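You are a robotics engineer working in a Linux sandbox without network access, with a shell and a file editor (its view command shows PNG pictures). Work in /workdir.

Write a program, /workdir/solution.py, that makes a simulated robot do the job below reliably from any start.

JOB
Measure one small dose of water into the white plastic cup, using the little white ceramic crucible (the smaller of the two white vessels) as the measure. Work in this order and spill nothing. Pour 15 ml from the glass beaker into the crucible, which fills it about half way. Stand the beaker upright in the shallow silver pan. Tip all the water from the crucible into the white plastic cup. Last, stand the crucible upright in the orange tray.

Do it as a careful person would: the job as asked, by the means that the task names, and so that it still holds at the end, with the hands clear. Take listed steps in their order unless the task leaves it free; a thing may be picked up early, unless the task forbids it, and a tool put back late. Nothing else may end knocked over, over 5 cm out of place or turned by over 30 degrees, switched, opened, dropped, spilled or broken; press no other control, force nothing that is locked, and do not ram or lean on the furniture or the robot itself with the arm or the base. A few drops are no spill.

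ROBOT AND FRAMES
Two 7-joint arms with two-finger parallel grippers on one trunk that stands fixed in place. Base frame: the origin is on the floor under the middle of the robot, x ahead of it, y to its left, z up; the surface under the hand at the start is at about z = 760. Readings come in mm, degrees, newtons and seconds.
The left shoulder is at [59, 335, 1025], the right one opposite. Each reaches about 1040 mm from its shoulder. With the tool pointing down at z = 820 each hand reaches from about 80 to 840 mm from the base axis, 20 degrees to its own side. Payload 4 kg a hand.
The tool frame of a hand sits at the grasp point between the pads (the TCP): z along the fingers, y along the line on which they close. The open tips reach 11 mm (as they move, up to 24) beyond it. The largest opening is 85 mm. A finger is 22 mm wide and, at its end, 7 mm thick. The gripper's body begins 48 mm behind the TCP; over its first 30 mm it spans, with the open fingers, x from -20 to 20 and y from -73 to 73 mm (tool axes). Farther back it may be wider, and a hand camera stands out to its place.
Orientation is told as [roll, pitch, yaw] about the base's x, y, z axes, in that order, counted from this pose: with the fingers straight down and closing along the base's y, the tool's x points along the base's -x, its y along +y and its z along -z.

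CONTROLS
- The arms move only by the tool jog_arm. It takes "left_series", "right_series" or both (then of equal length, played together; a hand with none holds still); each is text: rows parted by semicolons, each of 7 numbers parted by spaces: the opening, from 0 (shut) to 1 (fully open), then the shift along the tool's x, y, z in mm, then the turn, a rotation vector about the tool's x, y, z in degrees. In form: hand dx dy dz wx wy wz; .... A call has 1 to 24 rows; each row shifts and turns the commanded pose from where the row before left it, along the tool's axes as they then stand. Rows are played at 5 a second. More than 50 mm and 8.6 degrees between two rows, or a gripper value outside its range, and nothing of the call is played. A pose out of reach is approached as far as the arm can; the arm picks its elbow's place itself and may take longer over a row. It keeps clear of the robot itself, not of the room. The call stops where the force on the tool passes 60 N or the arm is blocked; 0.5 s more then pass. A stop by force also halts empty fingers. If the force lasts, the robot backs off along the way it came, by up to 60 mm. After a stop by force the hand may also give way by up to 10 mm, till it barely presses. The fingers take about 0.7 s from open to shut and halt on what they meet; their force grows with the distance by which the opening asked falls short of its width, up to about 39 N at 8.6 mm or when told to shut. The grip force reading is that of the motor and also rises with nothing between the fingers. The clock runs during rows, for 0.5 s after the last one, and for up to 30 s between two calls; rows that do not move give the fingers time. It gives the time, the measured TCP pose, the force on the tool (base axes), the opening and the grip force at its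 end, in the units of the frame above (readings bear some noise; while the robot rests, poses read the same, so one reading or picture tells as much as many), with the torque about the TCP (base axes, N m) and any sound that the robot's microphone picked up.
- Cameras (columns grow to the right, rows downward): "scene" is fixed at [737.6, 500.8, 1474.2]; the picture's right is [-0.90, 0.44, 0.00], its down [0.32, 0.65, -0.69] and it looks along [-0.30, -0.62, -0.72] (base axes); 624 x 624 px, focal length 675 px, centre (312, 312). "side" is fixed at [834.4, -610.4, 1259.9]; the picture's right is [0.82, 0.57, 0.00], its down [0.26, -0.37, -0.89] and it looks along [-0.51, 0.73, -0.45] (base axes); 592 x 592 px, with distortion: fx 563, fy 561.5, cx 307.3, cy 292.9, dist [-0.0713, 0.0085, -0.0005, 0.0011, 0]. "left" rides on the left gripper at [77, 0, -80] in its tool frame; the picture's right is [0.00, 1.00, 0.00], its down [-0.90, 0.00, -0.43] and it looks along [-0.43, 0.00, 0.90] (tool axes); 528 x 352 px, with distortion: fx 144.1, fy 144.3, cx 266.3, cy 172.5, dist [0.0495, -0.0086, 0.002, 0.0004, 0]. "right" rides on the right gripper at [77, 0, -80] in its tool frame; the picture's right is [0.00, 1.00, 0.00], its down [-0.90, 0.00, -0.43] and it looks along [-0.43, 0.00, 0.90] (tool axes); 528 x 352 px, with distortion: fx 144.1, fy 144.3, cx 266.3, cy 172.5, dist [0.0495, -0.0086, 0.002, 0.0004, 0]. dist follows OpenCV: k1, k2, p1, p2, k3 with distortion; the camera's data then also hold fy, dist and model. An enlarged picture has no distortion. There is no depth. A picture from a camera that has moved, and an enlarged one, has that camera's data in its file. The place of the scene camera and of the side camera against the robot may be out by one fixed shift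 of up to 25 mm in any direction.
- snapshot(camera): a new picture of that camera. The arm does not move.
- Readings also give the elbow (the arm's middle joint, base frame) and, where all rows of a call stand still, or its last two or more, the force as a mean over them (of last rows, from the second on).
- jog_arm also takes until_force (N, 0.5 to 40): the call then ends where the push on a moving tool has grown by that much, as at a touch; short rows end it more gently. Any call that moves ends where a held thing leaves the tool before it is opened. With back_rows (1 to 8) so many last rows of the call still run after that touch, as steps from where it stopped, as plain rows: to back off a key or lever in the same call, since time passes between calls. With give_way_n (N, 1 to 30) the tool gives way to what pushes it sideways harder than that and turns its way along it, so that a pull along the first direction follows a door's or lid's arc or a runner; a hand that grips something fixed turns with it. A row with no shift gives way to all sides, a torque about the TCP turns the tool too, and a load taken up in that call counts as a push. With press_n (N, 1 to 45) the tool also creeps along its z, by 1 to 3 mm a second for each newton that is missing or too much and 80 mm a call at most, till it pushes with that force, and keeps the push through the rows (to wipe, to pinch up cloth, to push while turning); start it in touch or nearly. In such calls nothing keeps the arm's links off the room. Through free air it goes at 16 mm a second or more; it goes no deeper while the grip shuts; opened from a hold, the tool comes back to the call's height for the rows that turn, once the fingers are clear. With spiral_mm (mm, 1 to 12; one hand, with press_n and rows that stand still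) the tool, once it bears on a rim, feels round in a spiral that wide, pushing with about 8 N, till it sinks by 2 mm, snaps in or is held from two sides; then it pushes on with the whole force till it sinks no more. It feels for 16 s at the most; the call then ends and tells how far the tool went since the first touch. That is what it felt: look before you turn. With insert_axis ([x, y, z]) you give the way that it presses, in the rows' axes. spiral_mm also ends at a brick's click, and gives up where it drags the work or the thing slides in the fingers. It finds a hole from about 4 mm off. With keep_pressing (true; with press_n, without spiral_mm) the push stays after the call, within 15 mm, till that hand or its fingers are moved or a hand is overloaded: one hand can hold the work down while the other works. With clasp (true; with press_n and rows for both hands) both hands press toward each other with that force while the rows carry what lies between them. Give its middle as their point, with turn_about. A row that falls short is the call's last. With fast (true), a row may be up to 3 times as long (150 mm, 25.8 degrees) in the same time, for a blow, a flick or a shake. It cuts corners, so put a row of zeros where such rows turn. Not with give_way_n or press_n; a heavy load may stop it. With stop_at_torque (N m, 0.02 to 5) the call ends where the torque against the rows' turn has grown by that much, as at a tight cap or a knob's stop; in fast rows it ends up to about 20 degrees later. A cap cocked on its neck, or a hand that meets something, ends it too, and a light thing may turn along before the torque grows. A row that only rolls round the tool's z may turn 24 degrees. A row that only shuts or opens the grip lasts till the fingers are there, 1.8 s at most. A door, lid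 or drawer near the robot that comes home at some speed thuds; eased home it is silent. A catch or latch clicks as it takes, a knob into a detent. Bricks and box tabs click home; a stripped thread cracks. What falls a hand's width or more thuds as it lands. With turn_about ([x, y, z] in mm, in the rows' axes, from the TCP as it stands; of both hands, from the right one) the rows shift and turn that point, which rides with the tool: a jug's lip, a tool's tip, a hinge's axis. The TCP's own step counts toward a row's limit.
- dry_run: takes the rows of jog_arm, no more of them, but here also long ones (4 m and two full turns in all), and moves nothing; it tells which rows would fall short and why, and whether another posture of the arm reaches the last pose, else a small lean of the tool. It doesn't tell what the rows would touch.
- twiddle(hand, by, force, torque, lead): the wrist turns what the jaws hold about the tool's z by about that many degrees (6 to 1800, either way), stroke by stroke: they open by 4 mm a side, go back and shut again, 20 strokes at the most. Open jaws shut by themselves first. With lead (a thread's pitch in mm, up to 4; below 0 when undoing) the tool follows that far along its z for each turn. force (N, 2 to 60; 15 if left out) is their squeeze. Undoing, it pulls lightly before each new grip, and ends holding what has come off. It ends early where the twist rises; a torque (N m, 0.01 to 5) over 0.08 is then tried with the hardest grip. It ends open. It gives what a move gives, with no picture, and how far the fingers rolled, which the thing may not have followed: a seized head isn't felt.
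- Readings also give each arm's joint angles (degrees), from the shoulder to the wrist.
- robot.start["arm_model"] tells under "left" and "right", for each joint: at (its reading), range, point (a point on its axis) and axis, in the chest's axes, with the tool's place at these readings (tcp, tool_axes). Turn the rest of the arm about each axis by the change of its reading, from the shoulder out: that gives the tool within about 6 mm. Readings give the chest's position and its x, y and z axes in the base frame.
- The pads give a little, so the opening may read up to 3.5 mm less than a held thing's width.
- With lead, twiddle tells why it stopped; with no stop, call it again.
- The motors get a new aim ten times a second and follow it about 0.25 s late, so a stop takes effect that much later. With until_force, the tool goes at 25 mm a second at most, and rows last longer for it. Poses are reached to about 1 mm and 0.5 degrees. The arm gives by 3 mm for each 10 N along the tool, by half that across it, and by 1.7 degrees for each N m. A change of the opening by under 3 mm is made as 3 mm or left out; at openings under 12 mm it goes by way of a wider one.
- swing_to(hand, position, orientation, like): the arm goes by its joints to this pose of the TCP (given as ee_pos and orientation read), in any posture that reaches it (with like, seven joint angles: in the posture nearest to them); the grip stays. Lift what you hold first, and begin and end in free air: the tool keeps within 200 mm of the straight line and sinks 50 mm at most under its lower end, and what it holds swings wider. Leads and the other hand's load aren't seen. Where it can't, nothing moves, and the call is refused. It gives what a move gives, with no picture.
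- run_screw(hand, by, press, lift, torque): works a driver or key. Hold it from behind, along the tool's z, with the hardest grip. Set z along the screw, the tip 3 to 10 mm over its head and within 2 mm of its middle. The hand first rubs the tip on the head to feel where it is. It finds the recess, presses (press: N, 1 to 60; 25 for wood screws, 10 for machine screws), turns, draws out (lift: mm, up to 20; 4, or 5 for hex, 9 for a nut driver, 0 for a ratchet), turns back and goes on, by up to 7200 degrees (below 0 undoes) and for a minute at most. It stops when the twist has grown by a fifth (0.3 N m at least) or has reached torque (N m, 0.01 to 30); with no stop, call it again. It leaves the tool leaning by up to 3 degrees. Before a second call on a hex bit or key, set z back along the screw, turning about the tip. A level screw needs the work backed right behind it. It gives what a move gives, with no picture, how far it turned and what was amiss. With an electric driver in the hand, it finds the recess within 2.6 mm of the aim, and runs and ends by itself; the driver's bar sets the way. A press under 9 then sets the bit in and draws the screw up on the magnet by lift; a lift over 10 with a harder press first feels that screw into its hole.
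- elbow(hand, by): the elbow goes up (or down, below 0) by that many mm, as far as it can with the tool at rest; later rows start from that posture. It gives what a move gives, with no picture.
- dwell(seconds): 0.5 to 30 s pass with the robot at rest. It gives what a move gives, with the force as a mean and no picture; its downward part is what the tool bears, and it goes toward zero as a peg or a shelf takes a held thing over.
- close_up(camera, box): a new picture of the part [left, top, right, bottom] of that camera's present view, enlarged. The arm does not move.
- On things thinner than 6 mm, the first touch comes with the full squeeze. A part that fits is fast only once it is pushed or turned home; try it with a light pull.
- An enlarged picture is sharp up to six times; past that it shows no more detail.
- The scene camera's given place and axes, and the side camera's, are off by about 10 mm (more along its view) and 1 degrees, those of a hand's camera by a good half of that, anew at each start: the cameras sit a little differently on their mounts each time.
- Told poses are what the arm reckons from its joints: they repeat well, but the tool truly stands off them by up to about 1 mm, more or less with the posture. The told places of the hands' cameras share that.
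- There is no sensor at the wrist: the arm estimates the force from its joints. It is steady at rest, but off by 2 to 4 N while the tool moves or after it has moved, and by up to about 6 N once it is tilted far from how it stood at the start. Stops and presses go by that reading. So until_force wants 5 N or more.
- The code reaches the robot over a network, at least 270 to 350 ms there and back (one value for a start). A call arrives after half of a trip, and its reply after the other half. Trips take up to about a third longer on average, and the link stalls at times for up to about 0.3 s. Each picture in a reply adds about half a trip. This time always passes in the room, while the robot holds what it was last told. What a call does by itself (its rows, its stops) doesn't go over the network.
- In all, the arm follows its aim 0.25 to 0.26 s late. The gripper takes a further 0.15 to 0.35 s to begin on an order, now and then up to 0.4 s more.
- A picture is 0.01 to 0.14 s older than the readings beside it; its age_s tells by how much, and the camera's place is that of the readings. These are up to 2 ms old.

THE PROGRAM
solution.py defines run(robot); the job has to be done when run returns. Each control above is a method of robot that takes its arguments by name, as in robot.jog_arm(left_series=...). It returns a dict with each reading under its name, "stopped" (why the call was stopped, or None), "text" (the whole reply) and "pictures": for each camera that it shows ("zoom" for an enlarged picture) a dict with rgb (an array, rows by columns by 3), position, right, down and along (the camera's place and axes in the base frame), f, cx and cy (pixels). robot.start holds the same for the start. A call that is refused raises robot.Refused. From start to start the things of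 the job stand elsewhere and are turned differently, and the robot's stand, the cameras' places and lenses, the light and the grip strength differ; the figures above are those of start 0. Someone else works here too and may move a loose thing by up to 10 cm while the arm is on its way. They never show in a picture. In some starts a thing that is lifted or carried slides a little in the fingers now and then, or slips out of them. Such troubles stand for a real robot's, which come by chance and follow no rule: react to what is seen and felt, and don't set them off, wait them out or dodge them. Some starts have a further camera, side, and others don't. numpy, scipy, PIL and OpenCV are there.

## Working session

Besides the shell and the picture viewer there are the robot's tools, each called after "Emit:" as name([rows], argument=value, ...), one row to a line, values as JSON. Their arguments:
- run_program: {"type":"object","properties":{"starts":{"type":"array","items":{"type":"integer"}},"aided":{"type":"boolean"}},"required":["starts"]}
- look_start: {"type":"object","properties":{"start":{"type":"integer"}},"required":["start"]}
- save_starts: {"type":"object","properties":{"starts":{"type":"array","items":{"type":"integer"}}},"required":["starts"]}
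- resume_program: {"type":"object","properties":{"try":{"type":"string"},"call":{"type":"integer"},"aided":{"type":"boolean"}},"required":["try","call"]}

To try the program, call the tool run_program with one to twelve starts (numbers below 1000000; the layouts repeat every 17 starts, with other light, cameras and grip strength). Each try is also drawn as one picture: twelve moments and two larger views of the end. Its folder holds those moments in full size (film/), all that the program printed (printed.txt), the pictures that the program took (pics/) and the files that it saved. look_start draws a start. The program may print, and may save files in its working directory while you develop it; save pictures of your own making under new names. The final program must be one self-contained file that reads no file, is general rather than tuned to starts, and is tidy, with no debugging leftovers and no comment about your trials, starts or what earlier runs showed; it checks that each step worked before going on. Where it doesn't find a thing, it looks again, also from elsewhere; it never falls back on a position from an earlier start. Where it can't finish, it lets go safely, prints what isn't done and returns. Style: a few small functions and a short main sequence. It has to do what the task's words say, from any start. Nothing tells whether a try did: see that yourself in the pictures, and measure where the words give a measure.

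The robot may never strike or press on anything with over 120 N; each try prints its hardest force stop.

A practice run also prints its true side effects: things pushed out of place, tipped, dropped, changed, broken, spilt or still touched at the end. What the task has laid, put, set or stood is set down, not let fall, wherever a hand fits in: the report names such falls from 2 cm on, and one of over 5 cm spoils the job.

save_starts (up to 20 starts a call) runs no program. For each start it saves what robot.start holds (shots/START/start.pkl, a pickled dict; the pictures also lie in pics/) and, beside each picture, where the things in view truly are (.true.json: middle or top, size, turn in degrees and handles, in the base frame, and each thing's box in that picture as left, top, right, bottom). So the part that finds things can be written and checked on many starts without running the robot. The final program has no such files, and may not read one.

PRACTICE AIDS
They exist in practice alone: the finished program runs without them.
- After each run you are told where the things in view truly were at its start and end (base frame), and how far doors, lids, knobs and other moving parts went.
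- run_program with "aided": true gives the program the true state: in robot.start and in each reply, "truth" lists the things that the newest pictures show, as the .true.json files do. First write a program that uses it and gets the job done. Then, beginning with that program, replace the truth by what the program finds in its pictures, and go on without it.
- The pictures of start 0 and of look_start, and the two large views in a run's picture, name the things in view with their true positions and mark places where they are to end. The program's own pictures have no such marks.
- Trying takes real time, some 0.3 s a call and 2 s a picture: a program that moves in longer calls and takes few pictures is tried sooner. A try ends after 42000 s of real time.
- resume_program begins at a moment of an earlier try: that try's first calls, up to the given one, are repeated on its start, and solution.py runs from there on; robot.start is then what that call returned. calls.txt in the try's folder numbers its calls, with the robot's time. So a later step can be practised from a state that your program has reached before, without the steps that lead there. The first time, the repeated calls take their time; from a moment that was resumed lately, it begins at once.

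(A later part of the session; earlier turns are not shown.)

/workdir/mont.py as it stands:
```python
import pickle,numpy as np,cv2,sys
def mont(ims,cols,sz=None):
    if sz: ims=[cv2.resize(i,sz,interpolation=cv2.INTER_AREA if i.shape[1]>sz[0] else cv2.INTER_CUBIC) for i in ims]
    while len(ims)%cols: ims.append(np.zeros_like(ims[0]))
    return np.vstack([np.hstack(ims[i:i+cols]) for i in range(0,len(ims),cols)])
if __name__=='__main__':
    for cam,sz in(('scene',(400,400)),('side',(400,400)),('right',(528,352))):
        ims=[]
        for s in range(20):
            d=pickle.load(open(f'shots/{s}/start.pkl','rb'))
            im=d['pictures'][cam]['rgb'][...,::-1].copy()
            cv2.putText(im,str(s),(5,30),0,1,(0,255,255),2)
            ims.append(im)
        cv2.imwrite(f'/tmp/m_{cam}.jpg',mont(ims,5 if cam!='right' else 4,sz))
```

View /tmp/m_scene.jpg

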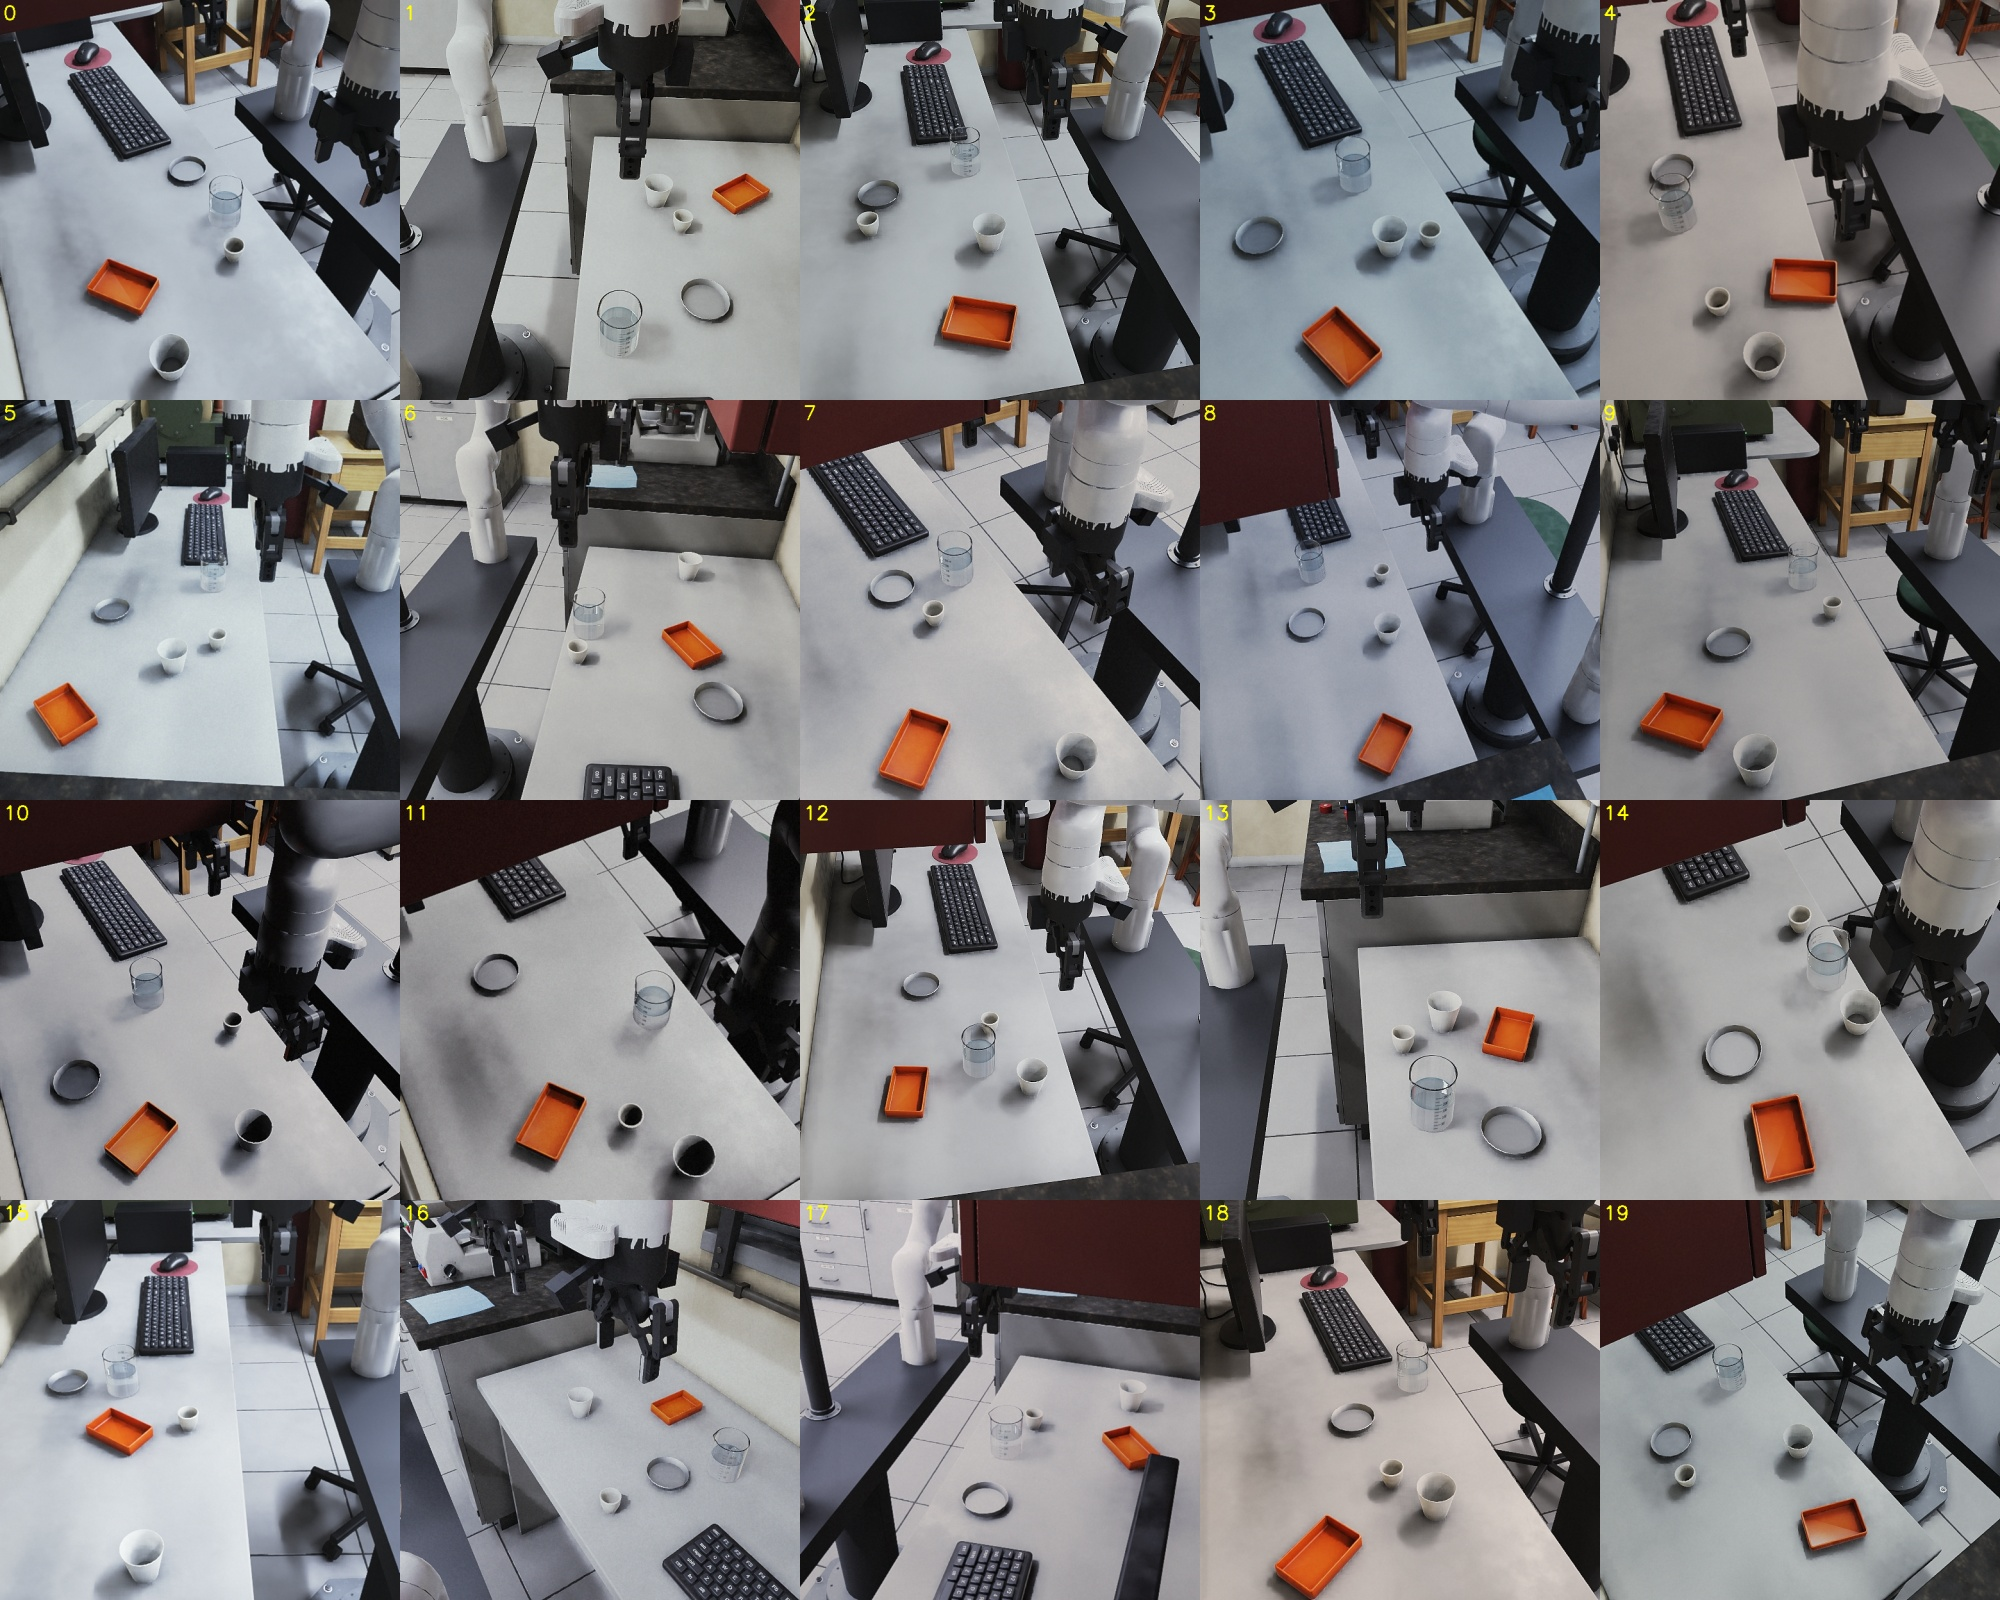

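View /tmp/m_side.jpg

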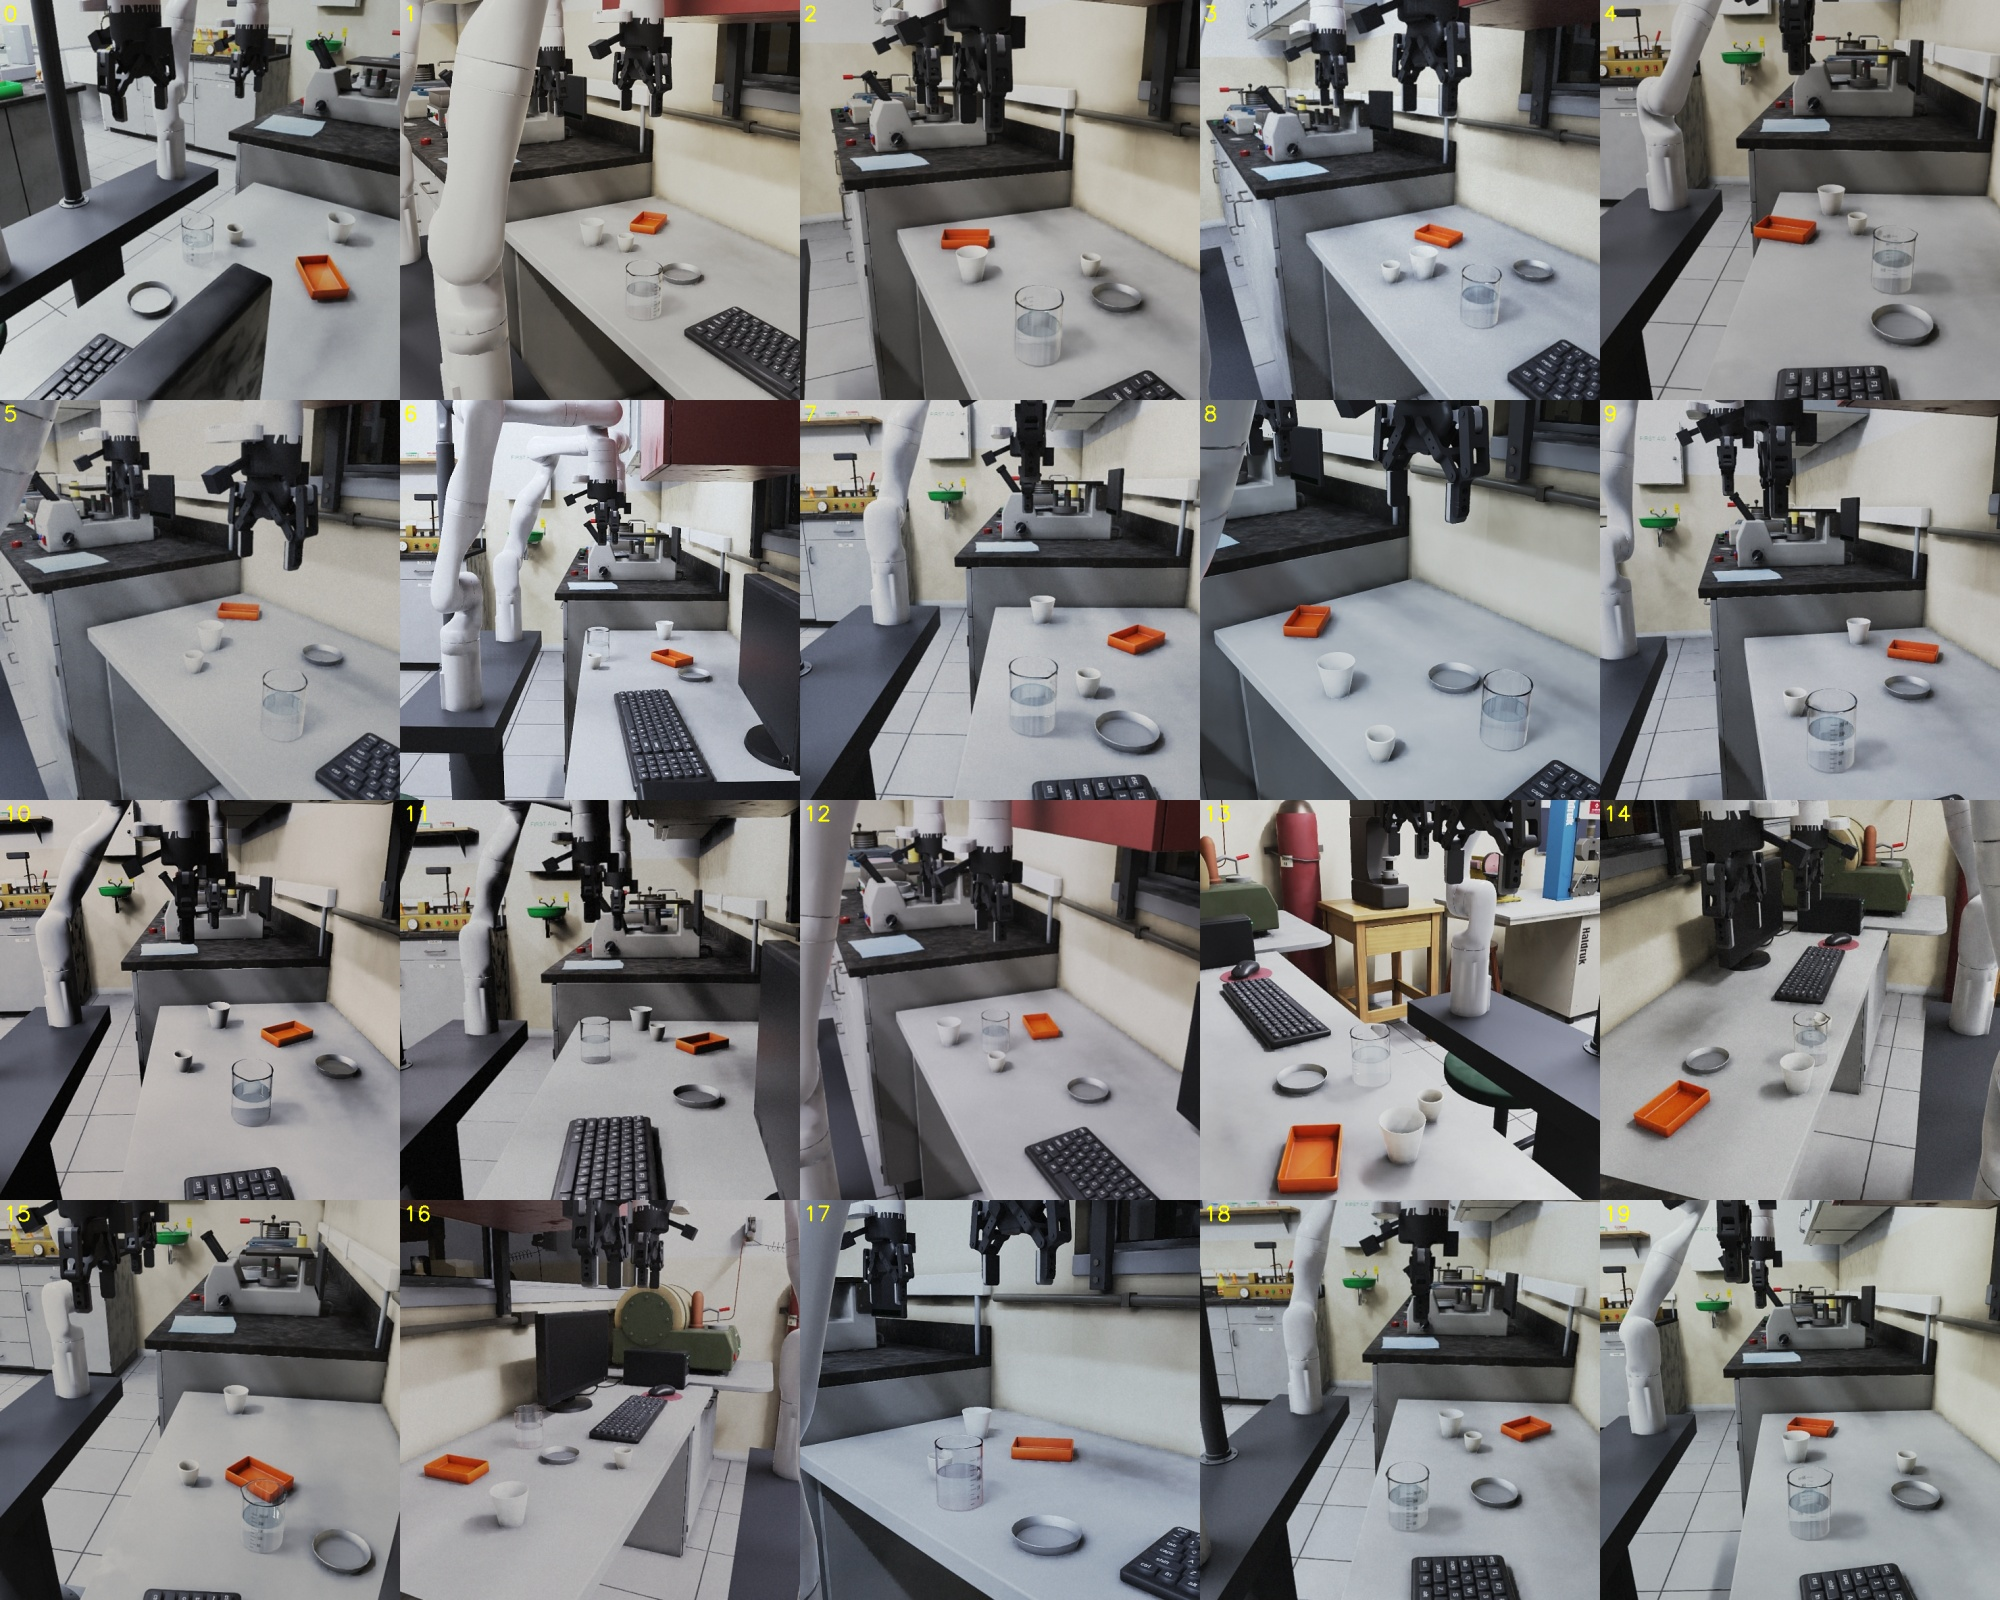

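View /tmp/m_right.jpg

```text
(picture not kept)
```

```bash
cd /workdir; cat > solution.py <<'E'
import numpy as np, pickle, os, sys, time
from scipy.spatial.transform import Rotation as Rot
R0=np.diag([-1.,1,-1])
def pose(r,h): return np.array(r[h+'_ee_pos']), Rot.from_euler('xyz',r[h+'_orientation'],degrees=True).as_matrix()@R0
def ori(yaw=0,pitch=0): return Rot.from_euler('yz',[pitch,yaw],degrees=True).as_matrix()@R0
class B:
    def __init__(s,robot): s.robot=robot; s.r=robot.start; s.n=0
    def go(s,h,p,R,g=1,**kw):
        p0,Ra=pose(s.r,h); p=np.array(p,float)
        w=Rot.from_matrix(Ra.T@R).as_rotvec(degrees=True)
        n=int(max(np.linalg.norm(p-p0)/30,np.linalg.norm(w)/7))+1
        rows=[]
        for i in range(n):
            Ri=Ra@Rot.from_rotvec(w*i/n,degrees=True).as_matrix()
            rows.append(' '.join('%.3f'%v for v in [g,*(Ri.T@(p-p0)/n),*(w/n)]))
        for i in range(0,n,24):
            s.r=s.robot.jog_arm(**{h+'_series':';'.join(rows[i:i+24])},**kw)
        print('go',h,p,s.r[h+'_ee_pos'],s.r[h+'_orientation'],s.r['stopped'],s.r[h+'_joint angles'],list(s.r['pictures']))
    def save(s,r,name):
        pickle.dump(r,open(name+'.pkl','wb'))
    def zoom(s,cam,P,rad,name):
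        r=s.robot.snapshot(camera=cam); c=r['pictures'][cam]; s.save(r,name+'_w')
        v=np.array(P)-c['position']; z=v@c['along']; x=v@c['right']/z; y=v@c['down']/z
        k=c.get('dist',[0,0]); q=x*x+y*y; m=1+k[0]*q+k[1]*q*q
        u=c['cx']+c['f']*x*m; w=c['cy']+c['f']*y*m; a=c['f']*rad/z
        r=s.robot.close_up(camera=cam,box=[int(u-a),int(w-a),int(u+a),int(w+a)]); s.save(r,name)
        print(name,[int(u-a),int(w-a),int(u+a),int(w+a)],{k:(v if k!='rgb' else v.shape) for k,v in r['pictures']['zoom'].items()}); print(r['text'])
def run(robot):
    print(os.getcwd(),os.path.exists('/workdir/mont.py'),sys.version,os.cpu_count())
    b=B(robot)
    T={t['name']:t for t in robot.start['truth']}
    print(robot.start['truth'])
    bk=np.array(T['lab beaker']['centre']); cr=np.array(T['crucible']['centre'])
    b.go('right',bk+[40,0,130],ori())
    print(b.r['text']); print(b.r.keys())
    b.zoom('right',bk,70,'a')
    b.zoom('right',cr,40,'b')
    b.go('right',bk+[0,-90,70],ori(-90,60))
    b.zoom('right',bk,70,'c')
    b.zoom('scene',bk,70,'d')
    b.zoom('side',bk,70,'e')
    b.go('left',[500,200,950],ori(0,0))
    b.zoom('left',T['plastic cup']['centre'],60,'f')
    b.zoom('right',[500,200,1020],150,'g')
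    b.zoom('scene',[500,200,1020],150,'h')
    r=robot.dry_run(left_series='1 -600 0 0 0 0 0;1 0 0 0 0 90 0'); print(r)
    r=robot.dry_run(left_series='1 -60 0 0 0 0 0;1 0 0 0 0 0 90'); print(r)
E
```

```text
(no output)
```

Emit:
run_program(starts=[0], aided=true)

```text
start 0: the program crashed; ended at 16 s after 17 calls; force stops 0; side effects: none; picture: runs/002_start0/film.png
truly, at the start (base frame, mm): lab beaker middle [431.0, -39.0, 807.0], turned 10.0 degrees; crucible middle [468.0, 62.0, 780.0], turned -9.0 degrees; weighing pan middle [442.0, -208.0, 768.0], turned -159.0 degrees; plastic cup middle [671.0, 214.0, 790.0], turned 135.0 degrees; small sample tray middle [690.0, 36.0, 772.0], turned -50.0 degrees; bench cloth middle [363.0, 618.0, 901.0], its own corners [[250.0, 707.0, 901.0], [271.0, 511.0, 901.0], [469.0, 532.0, 901.0], [447.0, 728.0, 901.0]], 100% lying open
truly, at the end (base frame, mm): lab beaker middle [431.0, -39.0, 807.0], turned 10.0 degrees; crucible middle [468.0, 62.0, 780.0], turned -9.0 degrees; weighing pan middle [442.0, -208.0, 768.0], turned -159.0 degrees; plastic cup middle [671.0, 214.0, 790.0], turned 135.0 degrees; small sample tray middle [690.0, 36.0, 772.0], turned -50.0 degrees; keyboard middle [510.0, -540.0, 773.0], turned -87.0 degrees; bench cloth middle [363.0, 618.0, 901.0], its own corners [[250.0, 707.0, 901.0], [271.0, 511.0, 901.0], [469.0, 532.0, 901.0], [447.0, 728.0, 901.0]], 100% lying open
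.283e-01]), 'along': array([ 4.283e-01,  6.000e-04, -9.037e-01]), 'f': 1092.7, 'cx': -179.3, 'cy': 335.1, 'age_s': 0.104, 'rgb': (354, 528, 3)}
7.58 times; it has an f, cx and cy of its own
go right [ 431. -129.  877.] [430.5, -129.2, 877.1] [-0.3, 60.0, -90.7] None [-43.8, 57.0, -50.3, 119.5, -39.2, 31.4, 132.9] []
c [218, 124, 313, 219] {'position': array([ 430.8, -160.4,  982.8]), 'right': array([ 1.0e+00, -4.3e-03, -2.0e-04]), 'down': array([-0.0037, -0.8241, -0.5666]), 'along': array([ 0.0022,  0.5666, -0.8241]), 'f': 540.5, 'cx': 266.8, 'cy': 180.9, 'age_s': 0.108, 'rgb': (354, 528, 3)}
3.75 times; it has an f, cx and cy of its own
d [289, 268, 393, 372] {'position': array([ 737.6,  500.8, 1474.2]), 'right': array([-0.8992,  0.4375,  0.    ]), 'down': array([ 0.317 ,  0.6515, -0.6893]), 'along': array([-0.3015, -0.6198, -0.7245]), 'f': 4050.1, 'cx': 138.0, 'cy': 264.0, 'age_s': 0.124, 'rgb': (624, 624, 3)}
6.00 times; it has an f, cx and cy of its own
e [256, 305, 352, 400] {'position': array([ 834.4, -610.4, 1259.9]), 'right': array([0.8203, 0.5719, 0.    ]), 'down': array([ 0.2584, -0.3707, -0.8921]), 'along': array([-0.5102,  0.7318, -0.4518]), 'f': 3457.7, 'cx': 316.5, 'cy': -72.3, 'age_s': 0.127, 'rgb': (592, 592, 3)}
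6.14 times; it has an f, cx and cy of its own
go left [500. 200. 950.] [499.8, 200.3, 949.8] [0.0, 0.0, 0.0] None [-4.6, 29.0, -31.8, 91.5, 16.5, 64.3, 148.9] []
f [245, 200, 299, 253] {'position': array([ 422.8,  200.6, 1029.8]), 'right': array([ 8.e-04,  1.e+00, -1.e-04]), 'down': array([ 9.027e-01, -8.000e-04,  4.303e-01]), 'along': array([ 4.303e-01, -4.000e-04, -9.027e-01]), 'f': 986.9, 'cx': 225.0, 'cy': -187.1, 'age_s': 0.109, 'rgb': (354, 528, 3)}
6.85 times; it has an f, cx and cy of its own
Traceback (most recent call last):
  File "solution.py", line 44, in run
    b.zoom('right',[500,200,1020],150,'g')
    ~~~~~~^^^^^^^^^^^^^^^^^^^^^^^^^^^^^^^^
  File "solution.py", line 26, in zoom
    r=s.robot.close_up(camera=cam,box=[int(u-a),int(w-a),int(u+a),int(w+a)]); s.save(r,name)
Refused: -234 is not a number from 0 to 352
```

```bash
cd /workdir; ls runs runs/002_start0 runs/002_start0/*/; cut -c1-700 runs/002_start0/printed.txt | head -40; cat runs/002_start0/calls.txt | cut -c1-200; python3 - <<'E'
import pickle,cv2,numpy as np
from mont import mont
ims=[]
for n in 'a_w a b c_w c f d e'.split():
    r=pickle.load(open(f'runs/002_start0/{n}.pkl','rb')); p=list(r['pictures'].values())[0]['rgb'][...,::-1]
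    if p.shape[0]==p.shape[1]: 
        q=np.zeros((354,528,3),np.uint8); q[:,:354]=cv2.resize(p,(354,354),interpolation=cv2.INTER_AREA); p=q
    ims.append(p)
cv2.imwrite('/tmp/a.png',mont(ims,3,(528,354)))
E
```

```text
runs:
002_start0

runs/002_start0:
a.pkl
a_w.pkl
b.pkl
b_w.pkl
c.pkl
c_w.pkl
calls.txt
d.pkl
d_w.pkl
e.pkl
e_w.pkl
f.pkl
f_w.pkl
film
film.png
g_w.pkl
pics
printed.txt
solution.py

runs/002_start0/film/:
00_0s.png
01_0s.png
02_9s.png
03_9s.png
04_9s.png
05_10s.png
06_10s.png
07_15s.png
08_15s.png
09_15s.png
10_16s.png
11_16s.png

runs/002_start0/pics/:
000_left.json
000_left.png
000_right.json
000_right.png
000_scene.json
000_scene.png
000_side.json
000_side.png
002_right.json
002_right.png
003_zoom.json
003_zoom.png
004_right.json
004_right.png
005_zoom.json
005_zoom.png
008_right.json
008_right.png
009_zoom.json
009_zoom.png
010_scene.json
010_scene.png
011_zoom.json
011_zoom.png
012_side.json
012_side.png
013_zoom.json
013_zoom.png
015_left.json
015_left.png
016_zoom.json
016_zoom.png
017_right.json
017_right.png
/workdir/runs/002_start0 True 3.13.15 (main, Aug  5 2026, 12:25:43) [GCC 15.3.0] 2
[{'name': 'lab beaker', 'centre': [431.0, -39.0, 807.0], 'size': [75.0, 71.0, 95.0], 'yaw': 10.0, 'tilt': 0, 'foot_top_z': [760.0, 855.0]}, {'name': 'crucible', 'centre': [468.0, 62.0, 780.0], 'size': [42.0, 42.0, 40.0], 'yaw': -9.0, 'tilt': 0, 'foot_top_z': [760.0, 800.0]}, {'name': 'weighing pan', 'centre': [442.0, -208.0, 768.0], 'size': [90.0, 90.0, 15.0], 'yaw': -159.0, 'tilt': 0, 'foot_top_z': [760.0, 775.0]}, {'name': 'plastic cup', 'centre': [671.0, 214.0, 790.0], 'size': [64.0, 62.0, 61.0], 'yaw': 135.0, 'tilt': 0, 'foot_top_z': [760.0, 821.0]}, {'name': 'small sample tray', 'centre': [690.0, 36.0, 772.0], 'size': [115.0, 75.0, 24.0], 'yaw': -50.0, 'tilt':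 0, 'foot_top_z': [760.0, 7
go right [471. -39. 937.] [471.0, -38.9, 936.6] [-0.1, 0.1, 0.1] None [15.1, 36.2, -34.1, 83.1, 21.0, 67.2, 127.8] []
clock: 2.5
left_ee_pos: [406.8, 214.2, 1088.9]
left_orientation: [0.0, 0.0, 0.0]
left_wrist_force: [-0.5, -0.3, 0.2]
left_moment: [0.06, -0.09, 0.01]
left_gripper_width: 85.1
left_finger_force: 0.1
left_joint angles: [-11.2, 9.9, -35.3, 89.7, 5.8, 82.2, 155.5]
left_elbow: [126.0, 349.9, 1439.9]
right_ee_pos: [471.0, -38.9, 936.6]
right_orientation: [-0.1, 0.1, 0.1]
right_wrist_force: [0.9, -2.3, -0.2]
right_moment: [0.29, 0.2, 0.02]
right_gripper_width: 85.1
right_finger_force: 0.0
right_joint angles: [15.1, 36.2, -34.1, 83.1, 21.0, 67.2, 127.8]
right_elbow: [299.0, -272.1, 1366.3]
right joints allow a turn about the tool's z of: [360.0, -80.0]
chest position: [-0.1, -0.1, 1024.7]
chest axes: [[1.0, 0.0, 0.0], [0.0, 1.0, 0.0], [0.0, 0.0, 1.0]]
dict_keys(['stopped', 'text', 'clock', 'left_ee_pos', 'left_orientation', 'left_wrist_force', 'left_moment', 'left_gripper_width', 'left_finger_force', 'left_joint angles', 'left_elbow', 'right_ee_pos', 'right_orientation', 'right_wrist_force', 'right_moment', 'right_gripper_width', 'right_finger_force', 'right_joint angles', 'right_elbow', "right joints allow a turn about the tool's z of", 'chest position', 'chest axes', 'truth', 'pictures'])
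a [217, 83, 315, 182] {'position': array([ 394.1,  -39.3, 1016. ]), 'right': array([-1.1e-03,  1.0e+00,  2.0e-04]), 'down': array([9.036e-01, 8.000e-04, 4.284e-01]), 'along': array([ 4.284e-01,  7.000e-04, -9.036e-01]), 'f': 522.7, 'cx': 265.0, 'cy': 319.7, 'age_s': 0.102, 'rgb': (354, 528, 3)}
3.63 times; it has an f, cx and cy of its own
b [302, 128, 349, 175] {'position': array([ 394.2,  -39.3, 1016. ]), 'right': array([-1.1e-03,  1.0e+00,  1.0e-04]), 'down': array([9.037e-01, 8.000e-04, 4.283e-01]), 'along': array([ 4.283e-01,  6.000e-04, -9.037e-01]), 'f': 1092.7, 'cx': -179.3, 'cy': 335.1, 'age_s': 0.104, 'rgb': (354, 528, 3)}
7.58 times; it has an f, cx and cy of its own
go right [ 431. -129.  877.] [430.5, -129.2, 877.1] [-0.3, 60.0, -90.7] None [-43.8, 57.0, -50.3, 119.5, -39.2, 31.4, 132.9] []
c [218, 124, 313, 219] {'position': array([ 430.8, -160.4,  982.8]), 'right': array([ 1.0e+00, -4.3e-03, -2.0e-04]), 'down': array([-0.0037, -0.8241, -0.5666]), 'along': array([ 0.0022,  0.5666, -0.8241]), 'f': 540.5, 'cx': 266.8, 'cy': 180.9, 'age_s': 0.108, 'rgb': (354, 528, 3)}
3.75 times; it has an f, cx and cy of its own
d [289, 268, 393, 372] {'position': array([ 737.6,  500.8, 1474.2]), 'right': array([-0.8992,  0.4375,  0.    ]), 'down': array([ 0.317 ,  0.6515, -0.6893]), 'along': array([-0.3015, -0.6198, -0.7245]), 'f': 4050.1, 'cx': 138.0, 'cy': 264.0, 'age_s': 0.124, 'rgb': (624, 624, 3)}
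6.00 times; it has an f, cx and cy of its own
e [256, 305, 352, 400] {'position': array([ 834.4, -610.4, 1259.9]), 'right': array([0.8203, 0.5719, 0.    ]), 'down': array([ 0.2584, -0.3707, -0.8921]), 'along': array([-0.5102,  0.7318, -0.4518]), 'f': 3457.7, 'cx': 316.5, 'cy': -72.3, 'age_s': 0.127, 'rgb': (592, 592, 3)}
6.14 times; it has an f, cx and cy of its own
go left [500. 200. 950.] [499.8, 200.3, 949.8] [0.0, 0.0, 0.0] None [-4.6, 29.0, -31.8, 91.5, 16.5, 64.3, 148.9] []
f [245, 200, 299, 253] {'position': array([ 422.8,  200.6, 1029.8]), 'right': array([ 8.e-04,  1.e+00, -1.e-04]), 'down': array([ 9.027e-01, -8.000e-04,  4.303e-01]), 'along': array([ 4.303e-01, -4.000e-04, -9.027e-01]), 'f': 986.9, 'cx': 225.0, 'cy': -187.1, 'age_s': 0.109, 'rgb': (354, 528, 3)}
6.85 times; it has an f, cx and cy of its own
Traceback (most recent call last):
1 2.5 s jog_arm
2 2.9 s snapshot
3 3.4 s close_up
4 3.9 s snapshot
5 4.5 s close_up
6 8.5 s jog_arm
7 8.9 s snapshot
8 9.4 s close_up
9 9.9 s snapshot
10 10.5 s close_up
11 11.1 s snapshot
12 11.6 s close_up
13 14.0 s jog_arm
14 14.4 s snapshot
15 14.9 s close_up
16 15.4 s snapshot
```

View /tmp/a.png

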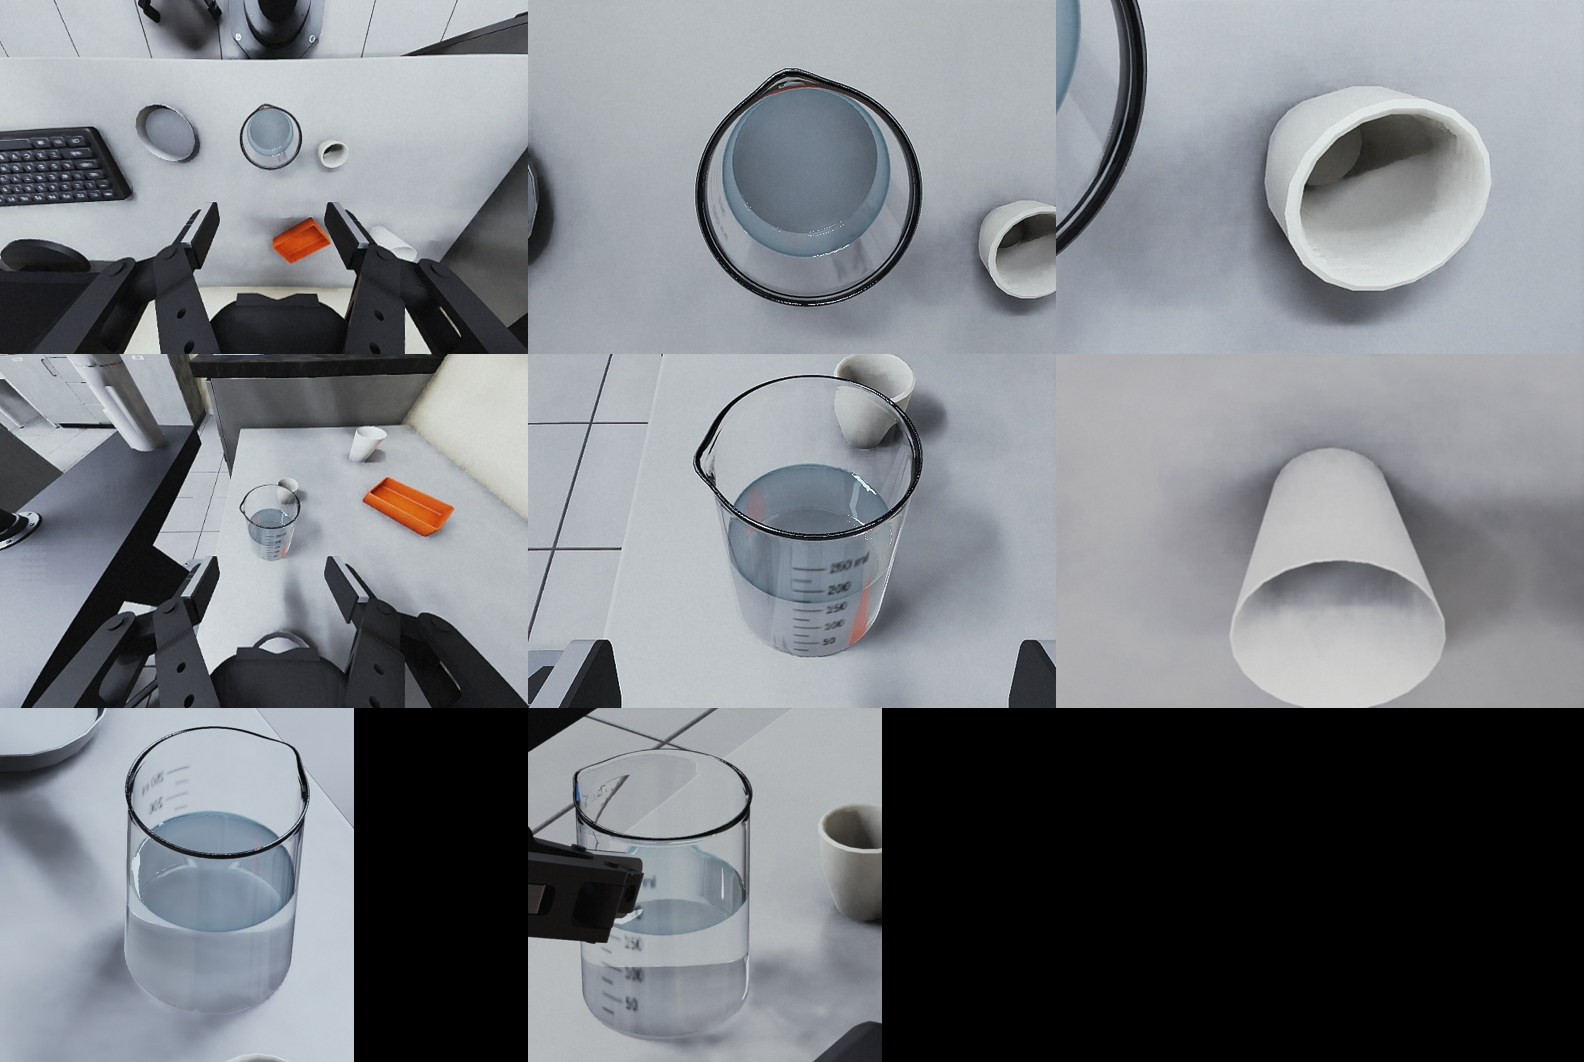

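```bash
cd /workdir; mkdir -p dev; cat > dev/x.py <<'E'
import numpy as np, pickle, os, sys, time
from scipy.spatial.transform import Rotation as Rot
R0=np.diag([-1.,1,-1])
Z=np.array([0,0,1.])
def pose(r,h): return np.array(r[h+'_ee_pos']), Rot.from_euler('xyz',r[h+'_orientation'],degrees=True).as_matrix()@R0
def axes(head,lean): return Rot.from_euler('yz',[lean,head-180],degrees=True).as_matrix()@R0
def hd(a): return np.array([np.cos(np.radians(a)),np.sin(np.radians(a)),0])
def rows_for(cur,path,g):
    rows=[];p,R=cur
    for q in path:
        R2=axes(q[3],q[4])
        rows.append(' '.join('%.3f'%v for v in [g,*(R.T@(q[:3]-p)),*Rot.from_matrix(R.T@R2).as_rotvec(degrees=True)]))
        p,R=q[:3],R2
    return rows,(p,R)
class B:
    def __init__(s,robot):
        s.robot=robot; s.r=robot.start
        s.cmd={h:pose(s.r,h) for h in('left','right')}
        s.q={h:np.r_[s.cmd[h][0],a,0] for h,a in(('left',-180),('right',180))}
        s.g={'left':1,'right':1}
    def go(s,h,q,g=None,mm=30,deg=7,hold=0,**kw):
        q=np.array(q,float); d=q-s.q[h]
        if g is not None: s.g[h]=g
        n=int(max(np.linalg.norm(d[:3])/mm,np.linalg.norm(d[3:])/deg))+1
        s.play(h,[s.q[h]+d*(i+1)/n for i in range(n)]+[q]*hold,**kw)
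    def play(s,h,path,**kw):
        rows,s.cmd[h]=rows_for(s.cmd[h],path,s.g[h]); s.q[h]=q=path[-1]
        for i in range(0,len(rows),24):
            s.r=s.robot.jog_arm(**{h+'_series':';'.join(rows[i:i+24])},**kw)
            if s.r['stopped']: break
        p,R=pose(s.r,h)
        e=Rot.from_matrix(axes(q[3],q[4]).T@R).as_rotvec(degrees=True)
        print('%.1f'%s.r['clock'],h,np.round(q,1),'err',np.round(p-q[:3],1),np.round(e,2),s.r['stopped'],s.r[h+'_joint angles'],'w',s.r[h+'_gripper_width'],s.r[h+'_finger_force'],s.r[h+'_wrist_force'])
        if s.r['stopped']: s.cmd[h]=(p,R); s.q[h]=np.r_[p,q[3:]]
    def save(s,r,name):
        r=dict(r); r['state']={k:v for k,v in s.r.items() if k!='pictures'}
        pickle.dump(r,open(name+'.pkl','wb'))
    def snap(s,cam,name):
        r=s.robot.snapshot(camera=cam); s.save(r,name); return r
    def box(s,cam,box,name):
        r=s.robot.close_up(camera=cam,box=box); s.save(r,name); return r
    def zoom(s,cam,P,rad,name):
        c0=s.robot.start['pictures'][cam]; c=dict(c0)
        if cam in s.q:
            p0,R0_=pose(s.robot.start,cam); p,R=pose(s.r,cam); D=R@R0_.T
            c['position']=p+D@(c0['position']-p0)
            for k in('right','down','along'): c[k]=D@c0[k]
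        v=np.array(P)-c['position']; z=v@c['along']; x=v@c['right']/z; y=v@c['down']/z
        k=c.get('dist',[0,0]); q=x*x+y*y; m=1+k[0]*q+k[1]*q*q
        u=c['cx']+c['f']*x*m; w=c['cy']+c['f']*y*m; a=c['f']*rad/z
        H,W=c0['rgb'].shape[:2]
        return s.box(cam,[max(0,int(u-a)),max(0,int(w-a)),min(W,int(u+a)),min(H,int(w+a))],name)
E
cat > solution.py <<'E'
import sys; sys.path.insert(0,'/workdir/dev')
from x import *
def run(robot):
    b=B(robot)
    T={t['name']:t for t in robot.start['truth']}
    bk=np.array(T['lab beaker']['centre']); cr=np.array(T['crucible']['centre']); pan=np.array(T['weighing pan']['centre'])
    sp=T['lab beaker']['yaw']+180
    h='right'
    b.go(h,[400,-150,1050,0,0]); b.go(h,[520,-150,1050,0,90]); b.snap(h,'room1')
    b.go(h,[520,0,950,0,90]); b.snap(h,'room2')
    b.go(h,[450,-50,950,0,0])
    A=30
    G=np.array([bk[0],bk[1],828]); zt=axes(sp,A)[:,2]
    b.go(h,[*(G+[0,0,110]),sp,A])
    b.go(h,[*(G-zt*80),sp,A]); b.snap(h,'pre')
    b.go(h,[*G,sp,A],mm=15); b.snap(h,'at')
    b.go(h,[*G,sp,A],g=0,hold=6)
    b.go(h,[*(G+[0,0,70]),sp,A],mm=10); b.snap(h,'held'); b.zoom('scene',G+[0,0,100],150,'held_s')
    head=90; d=hd(head)
    def at(t,up):
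        u=np.sin(np.radians(t))*d+np.cos(np.radians(t))*Z; s=np.cos(np.radians(t))*d-np.sin(np.radians(t))*Z
        lip=np.array([cr[0],cr[1],800+up])-3*d
        return np.r_[lip-27*u-39*s,head,A-t]
    b.go(h,at(0,125),mm=12,deg=5)
    b.play(h,[at(t,125-(125-22)*min(1,t/50)) for t in np.arange(2,50.1,2)])
    b.snap(h,'p50w')
    for t in np.arange(50,62,1.):
        b.play(h,[at(t,22)]*5)
        r=b.zoom(h,[cr[0],cr[1],810],45,'p%d'%t)
        print([ (x['name'],x['centre'],x.get('tilt')) for x in r['truth'] if 'beaker' in x['name']])
    b.zoom('scene',[cr[0],cr[1],830],100,'pour_s')
    b.play(h,[at(t,125-(125-22)*min(1,t/50)) for t in np.arange(58,-.1,-2)])
    b.zoom(h,[cr[0],cr[1],800],35,'after')
    b.go(h,[pan[0],pan[1],900,head,A],mm=12,deg=5)
    b.go(h,[pan[0],pan[1],840,head,A],mm=12,deg=5)
    b.go(h,[pan[0],pan[1],820,head,A],mm=1.5,until_force=6)
    print(b.r['text'])
    b.go(h,b.q[h],g=1,hold=5)
    b.go(h,b.q[h]-np.r_[axes(head,A)[:,2]*90,0,0])
    b.go(h,[cr[0]+40,cr[1],900,180,0]); b.zoom(h,[cr[0],cr[1],800],30,'top')
E
```

```text
(no output)
```

Emit:
run_program(starts=[0], aided=true)

```text
start 0: the program ran to its end; ended at 109 s after 56 calls; force stops 0; side effects: none; picture: runs/003_start0/film.png
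truly, at the start (base frame, mm): lab beaker middle [431.0, -39.0, 807.0], turned 10.0 degrees; crucible middle [468.0, 62.0, 780.0], turned -9.0 degrees; weighing pan middle [442.0, -208.0, 768.0], turned -159.0 degrees; plastic cup middle [671.0, 214.0, 790.0], turned 135.0 degrees; small sample tray middle [690.0, 36.0, 772.0], turned -50.0 degrees; bench cloth middle [363.0, 618.0, 901.0], its own corners [[250.0, 707.0, 901.0], [271.0, 511.0, 901.0], [469.0, 532.0, 901.0], [447.0, 728.0, 901.0]], 100% lying open
truly, at the end (base frame, mm): lab beaker middle [445.0, -209.0, 811.0], turned -93.0 degrees; crucible middle [468.0, 62.0, 780.0], turned -9.0 degrees; weighing pan middle [443.0, -209.0, 767.0], turned -159.0 degrees; plastic cup middle [671.0, 214.0, 790.0], turned 135.0 degrees; small sample tray middle [690.0, 36.0, 772.0], turned -50.0 degrees; bench cloth middle [363.0, 618.0, 901.0], its own corners [[250.0, 707.0, 901.0], [271.0, 511.0, 901.0], [469.0, 532.0, 901.0], [447.0, 728.0, 901.0]], 100% lying open
, 60.8] w 69.9 38.5 [0.9, 0.0, -3.3]
[('lab beaker', [469.0, -1.0, 824.0], 53)]
82.7 right [468.   16.5 843.   90.  -31. ] err [ 0.2 -1.4 -6.3] [-0.05  8.1  -0.09] None [68.7, 60.2, 46.9, 65.2, -21.1, 81.1, 60.8] w 69.9 39.0 [0.9, -0.1, -3.0]
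[('lab beaker', [469.0, -1.0, 824.0], 53)]
91.6 right [468.  20. 898.  90.  30.] err [-0.1 -9.8 -6.1] [-0.  8.  0.] None [32.6, 34.0, 18.3, 107.0, -67.5, 50.9, 121.9] w 69.9 38.5 [0.0, -2.0, -4.0]
97.0 right [ 442. -208.  900.   90.   30.] err [  0.5  -7.3 -37. ] [-0.  8.  0.] None [7.1, 34.7, 26.0, 117.1, -59.8, 63.5, 150.3] w 69.9 38.9 [0.0, -2.2, -3.4]
99.1 right [ 442. -208.  840.   90.   30.] err [  2.1   2.1 -12.4] [ 0.1   8.   -0.01] None [7.1, 39.6, 24.2, 117.8, -64.5, 60.6, 155.1] w 69.9 38.6 [-4.5, -4.8, 50.8]
100.4 right [ 442. -208.  820.   90.   30.] err [2.9 2.3 7.3] [ 0.2   7.9  -0.01] stopped in row 2 (right hand): the force on the tool changed by as much as was asked; the commanded pose now lies on the row's line, as far along as the tool got [7.0, 39.5, 23.8, 117.7, -64.3, 60.3, 154.6] w 69.9 38.9 [-0.3, -0.8, 2.0]
clock: 100.4
left_ee_pos: [406.9, 214.2, 1088.8]
left_orientation: [0.0, 0.0, 0.0]
left_wrist_force: [0.3, -1.0, -1.0]
left_moment: [0.04, 0.08, 0.03]
left_gripper_width: 85.1
left_finger_force: 0.1
left_joint angles: [-11.2, 9.9, -35.3, 89.7, 5.8, 82.2, 155.5]
left_elbow: [126.0, 349.9, 1439.9]
right_ee_pos: [444.9, -205.7, 827.3]
right_orientation: [-0.2, 37.9, -90.0]
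right_wrist_force: [-0.3, -0.8, 2.0]
right_moment: [0.2, 0.03, 0.05]
right_gripper_width: 69.9
right_finger_force: 38.9
right_joint angles: [7.0, 39.5, 23.8, 117.7, -64.3, 60.3, 154.6]
right_elbow: [328.0, -303.1, 1347.9]
right joints allow a turn about the tool's z of: [340.0, -20.0]
chest position: [-0.1, -0.0, 1024.6]
chest axes: [[1.0, 0.0, 0.0], [0.0, 1.0, 0.0], [0.0, 0.0, 1.0]]
stopped in row 2 (right hand): the force on the tool changed by as much as was asked; the commanded pose now lies on the row's line, as far along as the tool got
102.5 right [ 444.9 -205.7  827.3   90.    30. ] err [-0.1 -0.4 -0.4] [ 0.1  0.1 -0. ] None [13.9, 36.2, 26.3, 118.0, -60.4, 54.2, 146.7] w 84.7 0.1 [0.3, -2.0, 0.5]
104.2 right [ 444.9 -250.7  905.2   90.    30. ] err [-0.3 -0.9 -0. ] [ 0.1  0.1 -0. ] None [12.0, 27.5, 32.2, 113.1, -48.3, 64.9, 138.4] w 84.7 0.1 [0.4, -1.3, -0.4]
108.7 right [508.  62. 900. 180.   0.] err [ 0.3 -1.2 -0.6] [ 0.   0.  -0.2] None [49.5, 46.0, 17.9, 65.5, -13.5, 70.5, 147.9] w 84.7 0.0 [-0.3, -1.5, -0.6]
```

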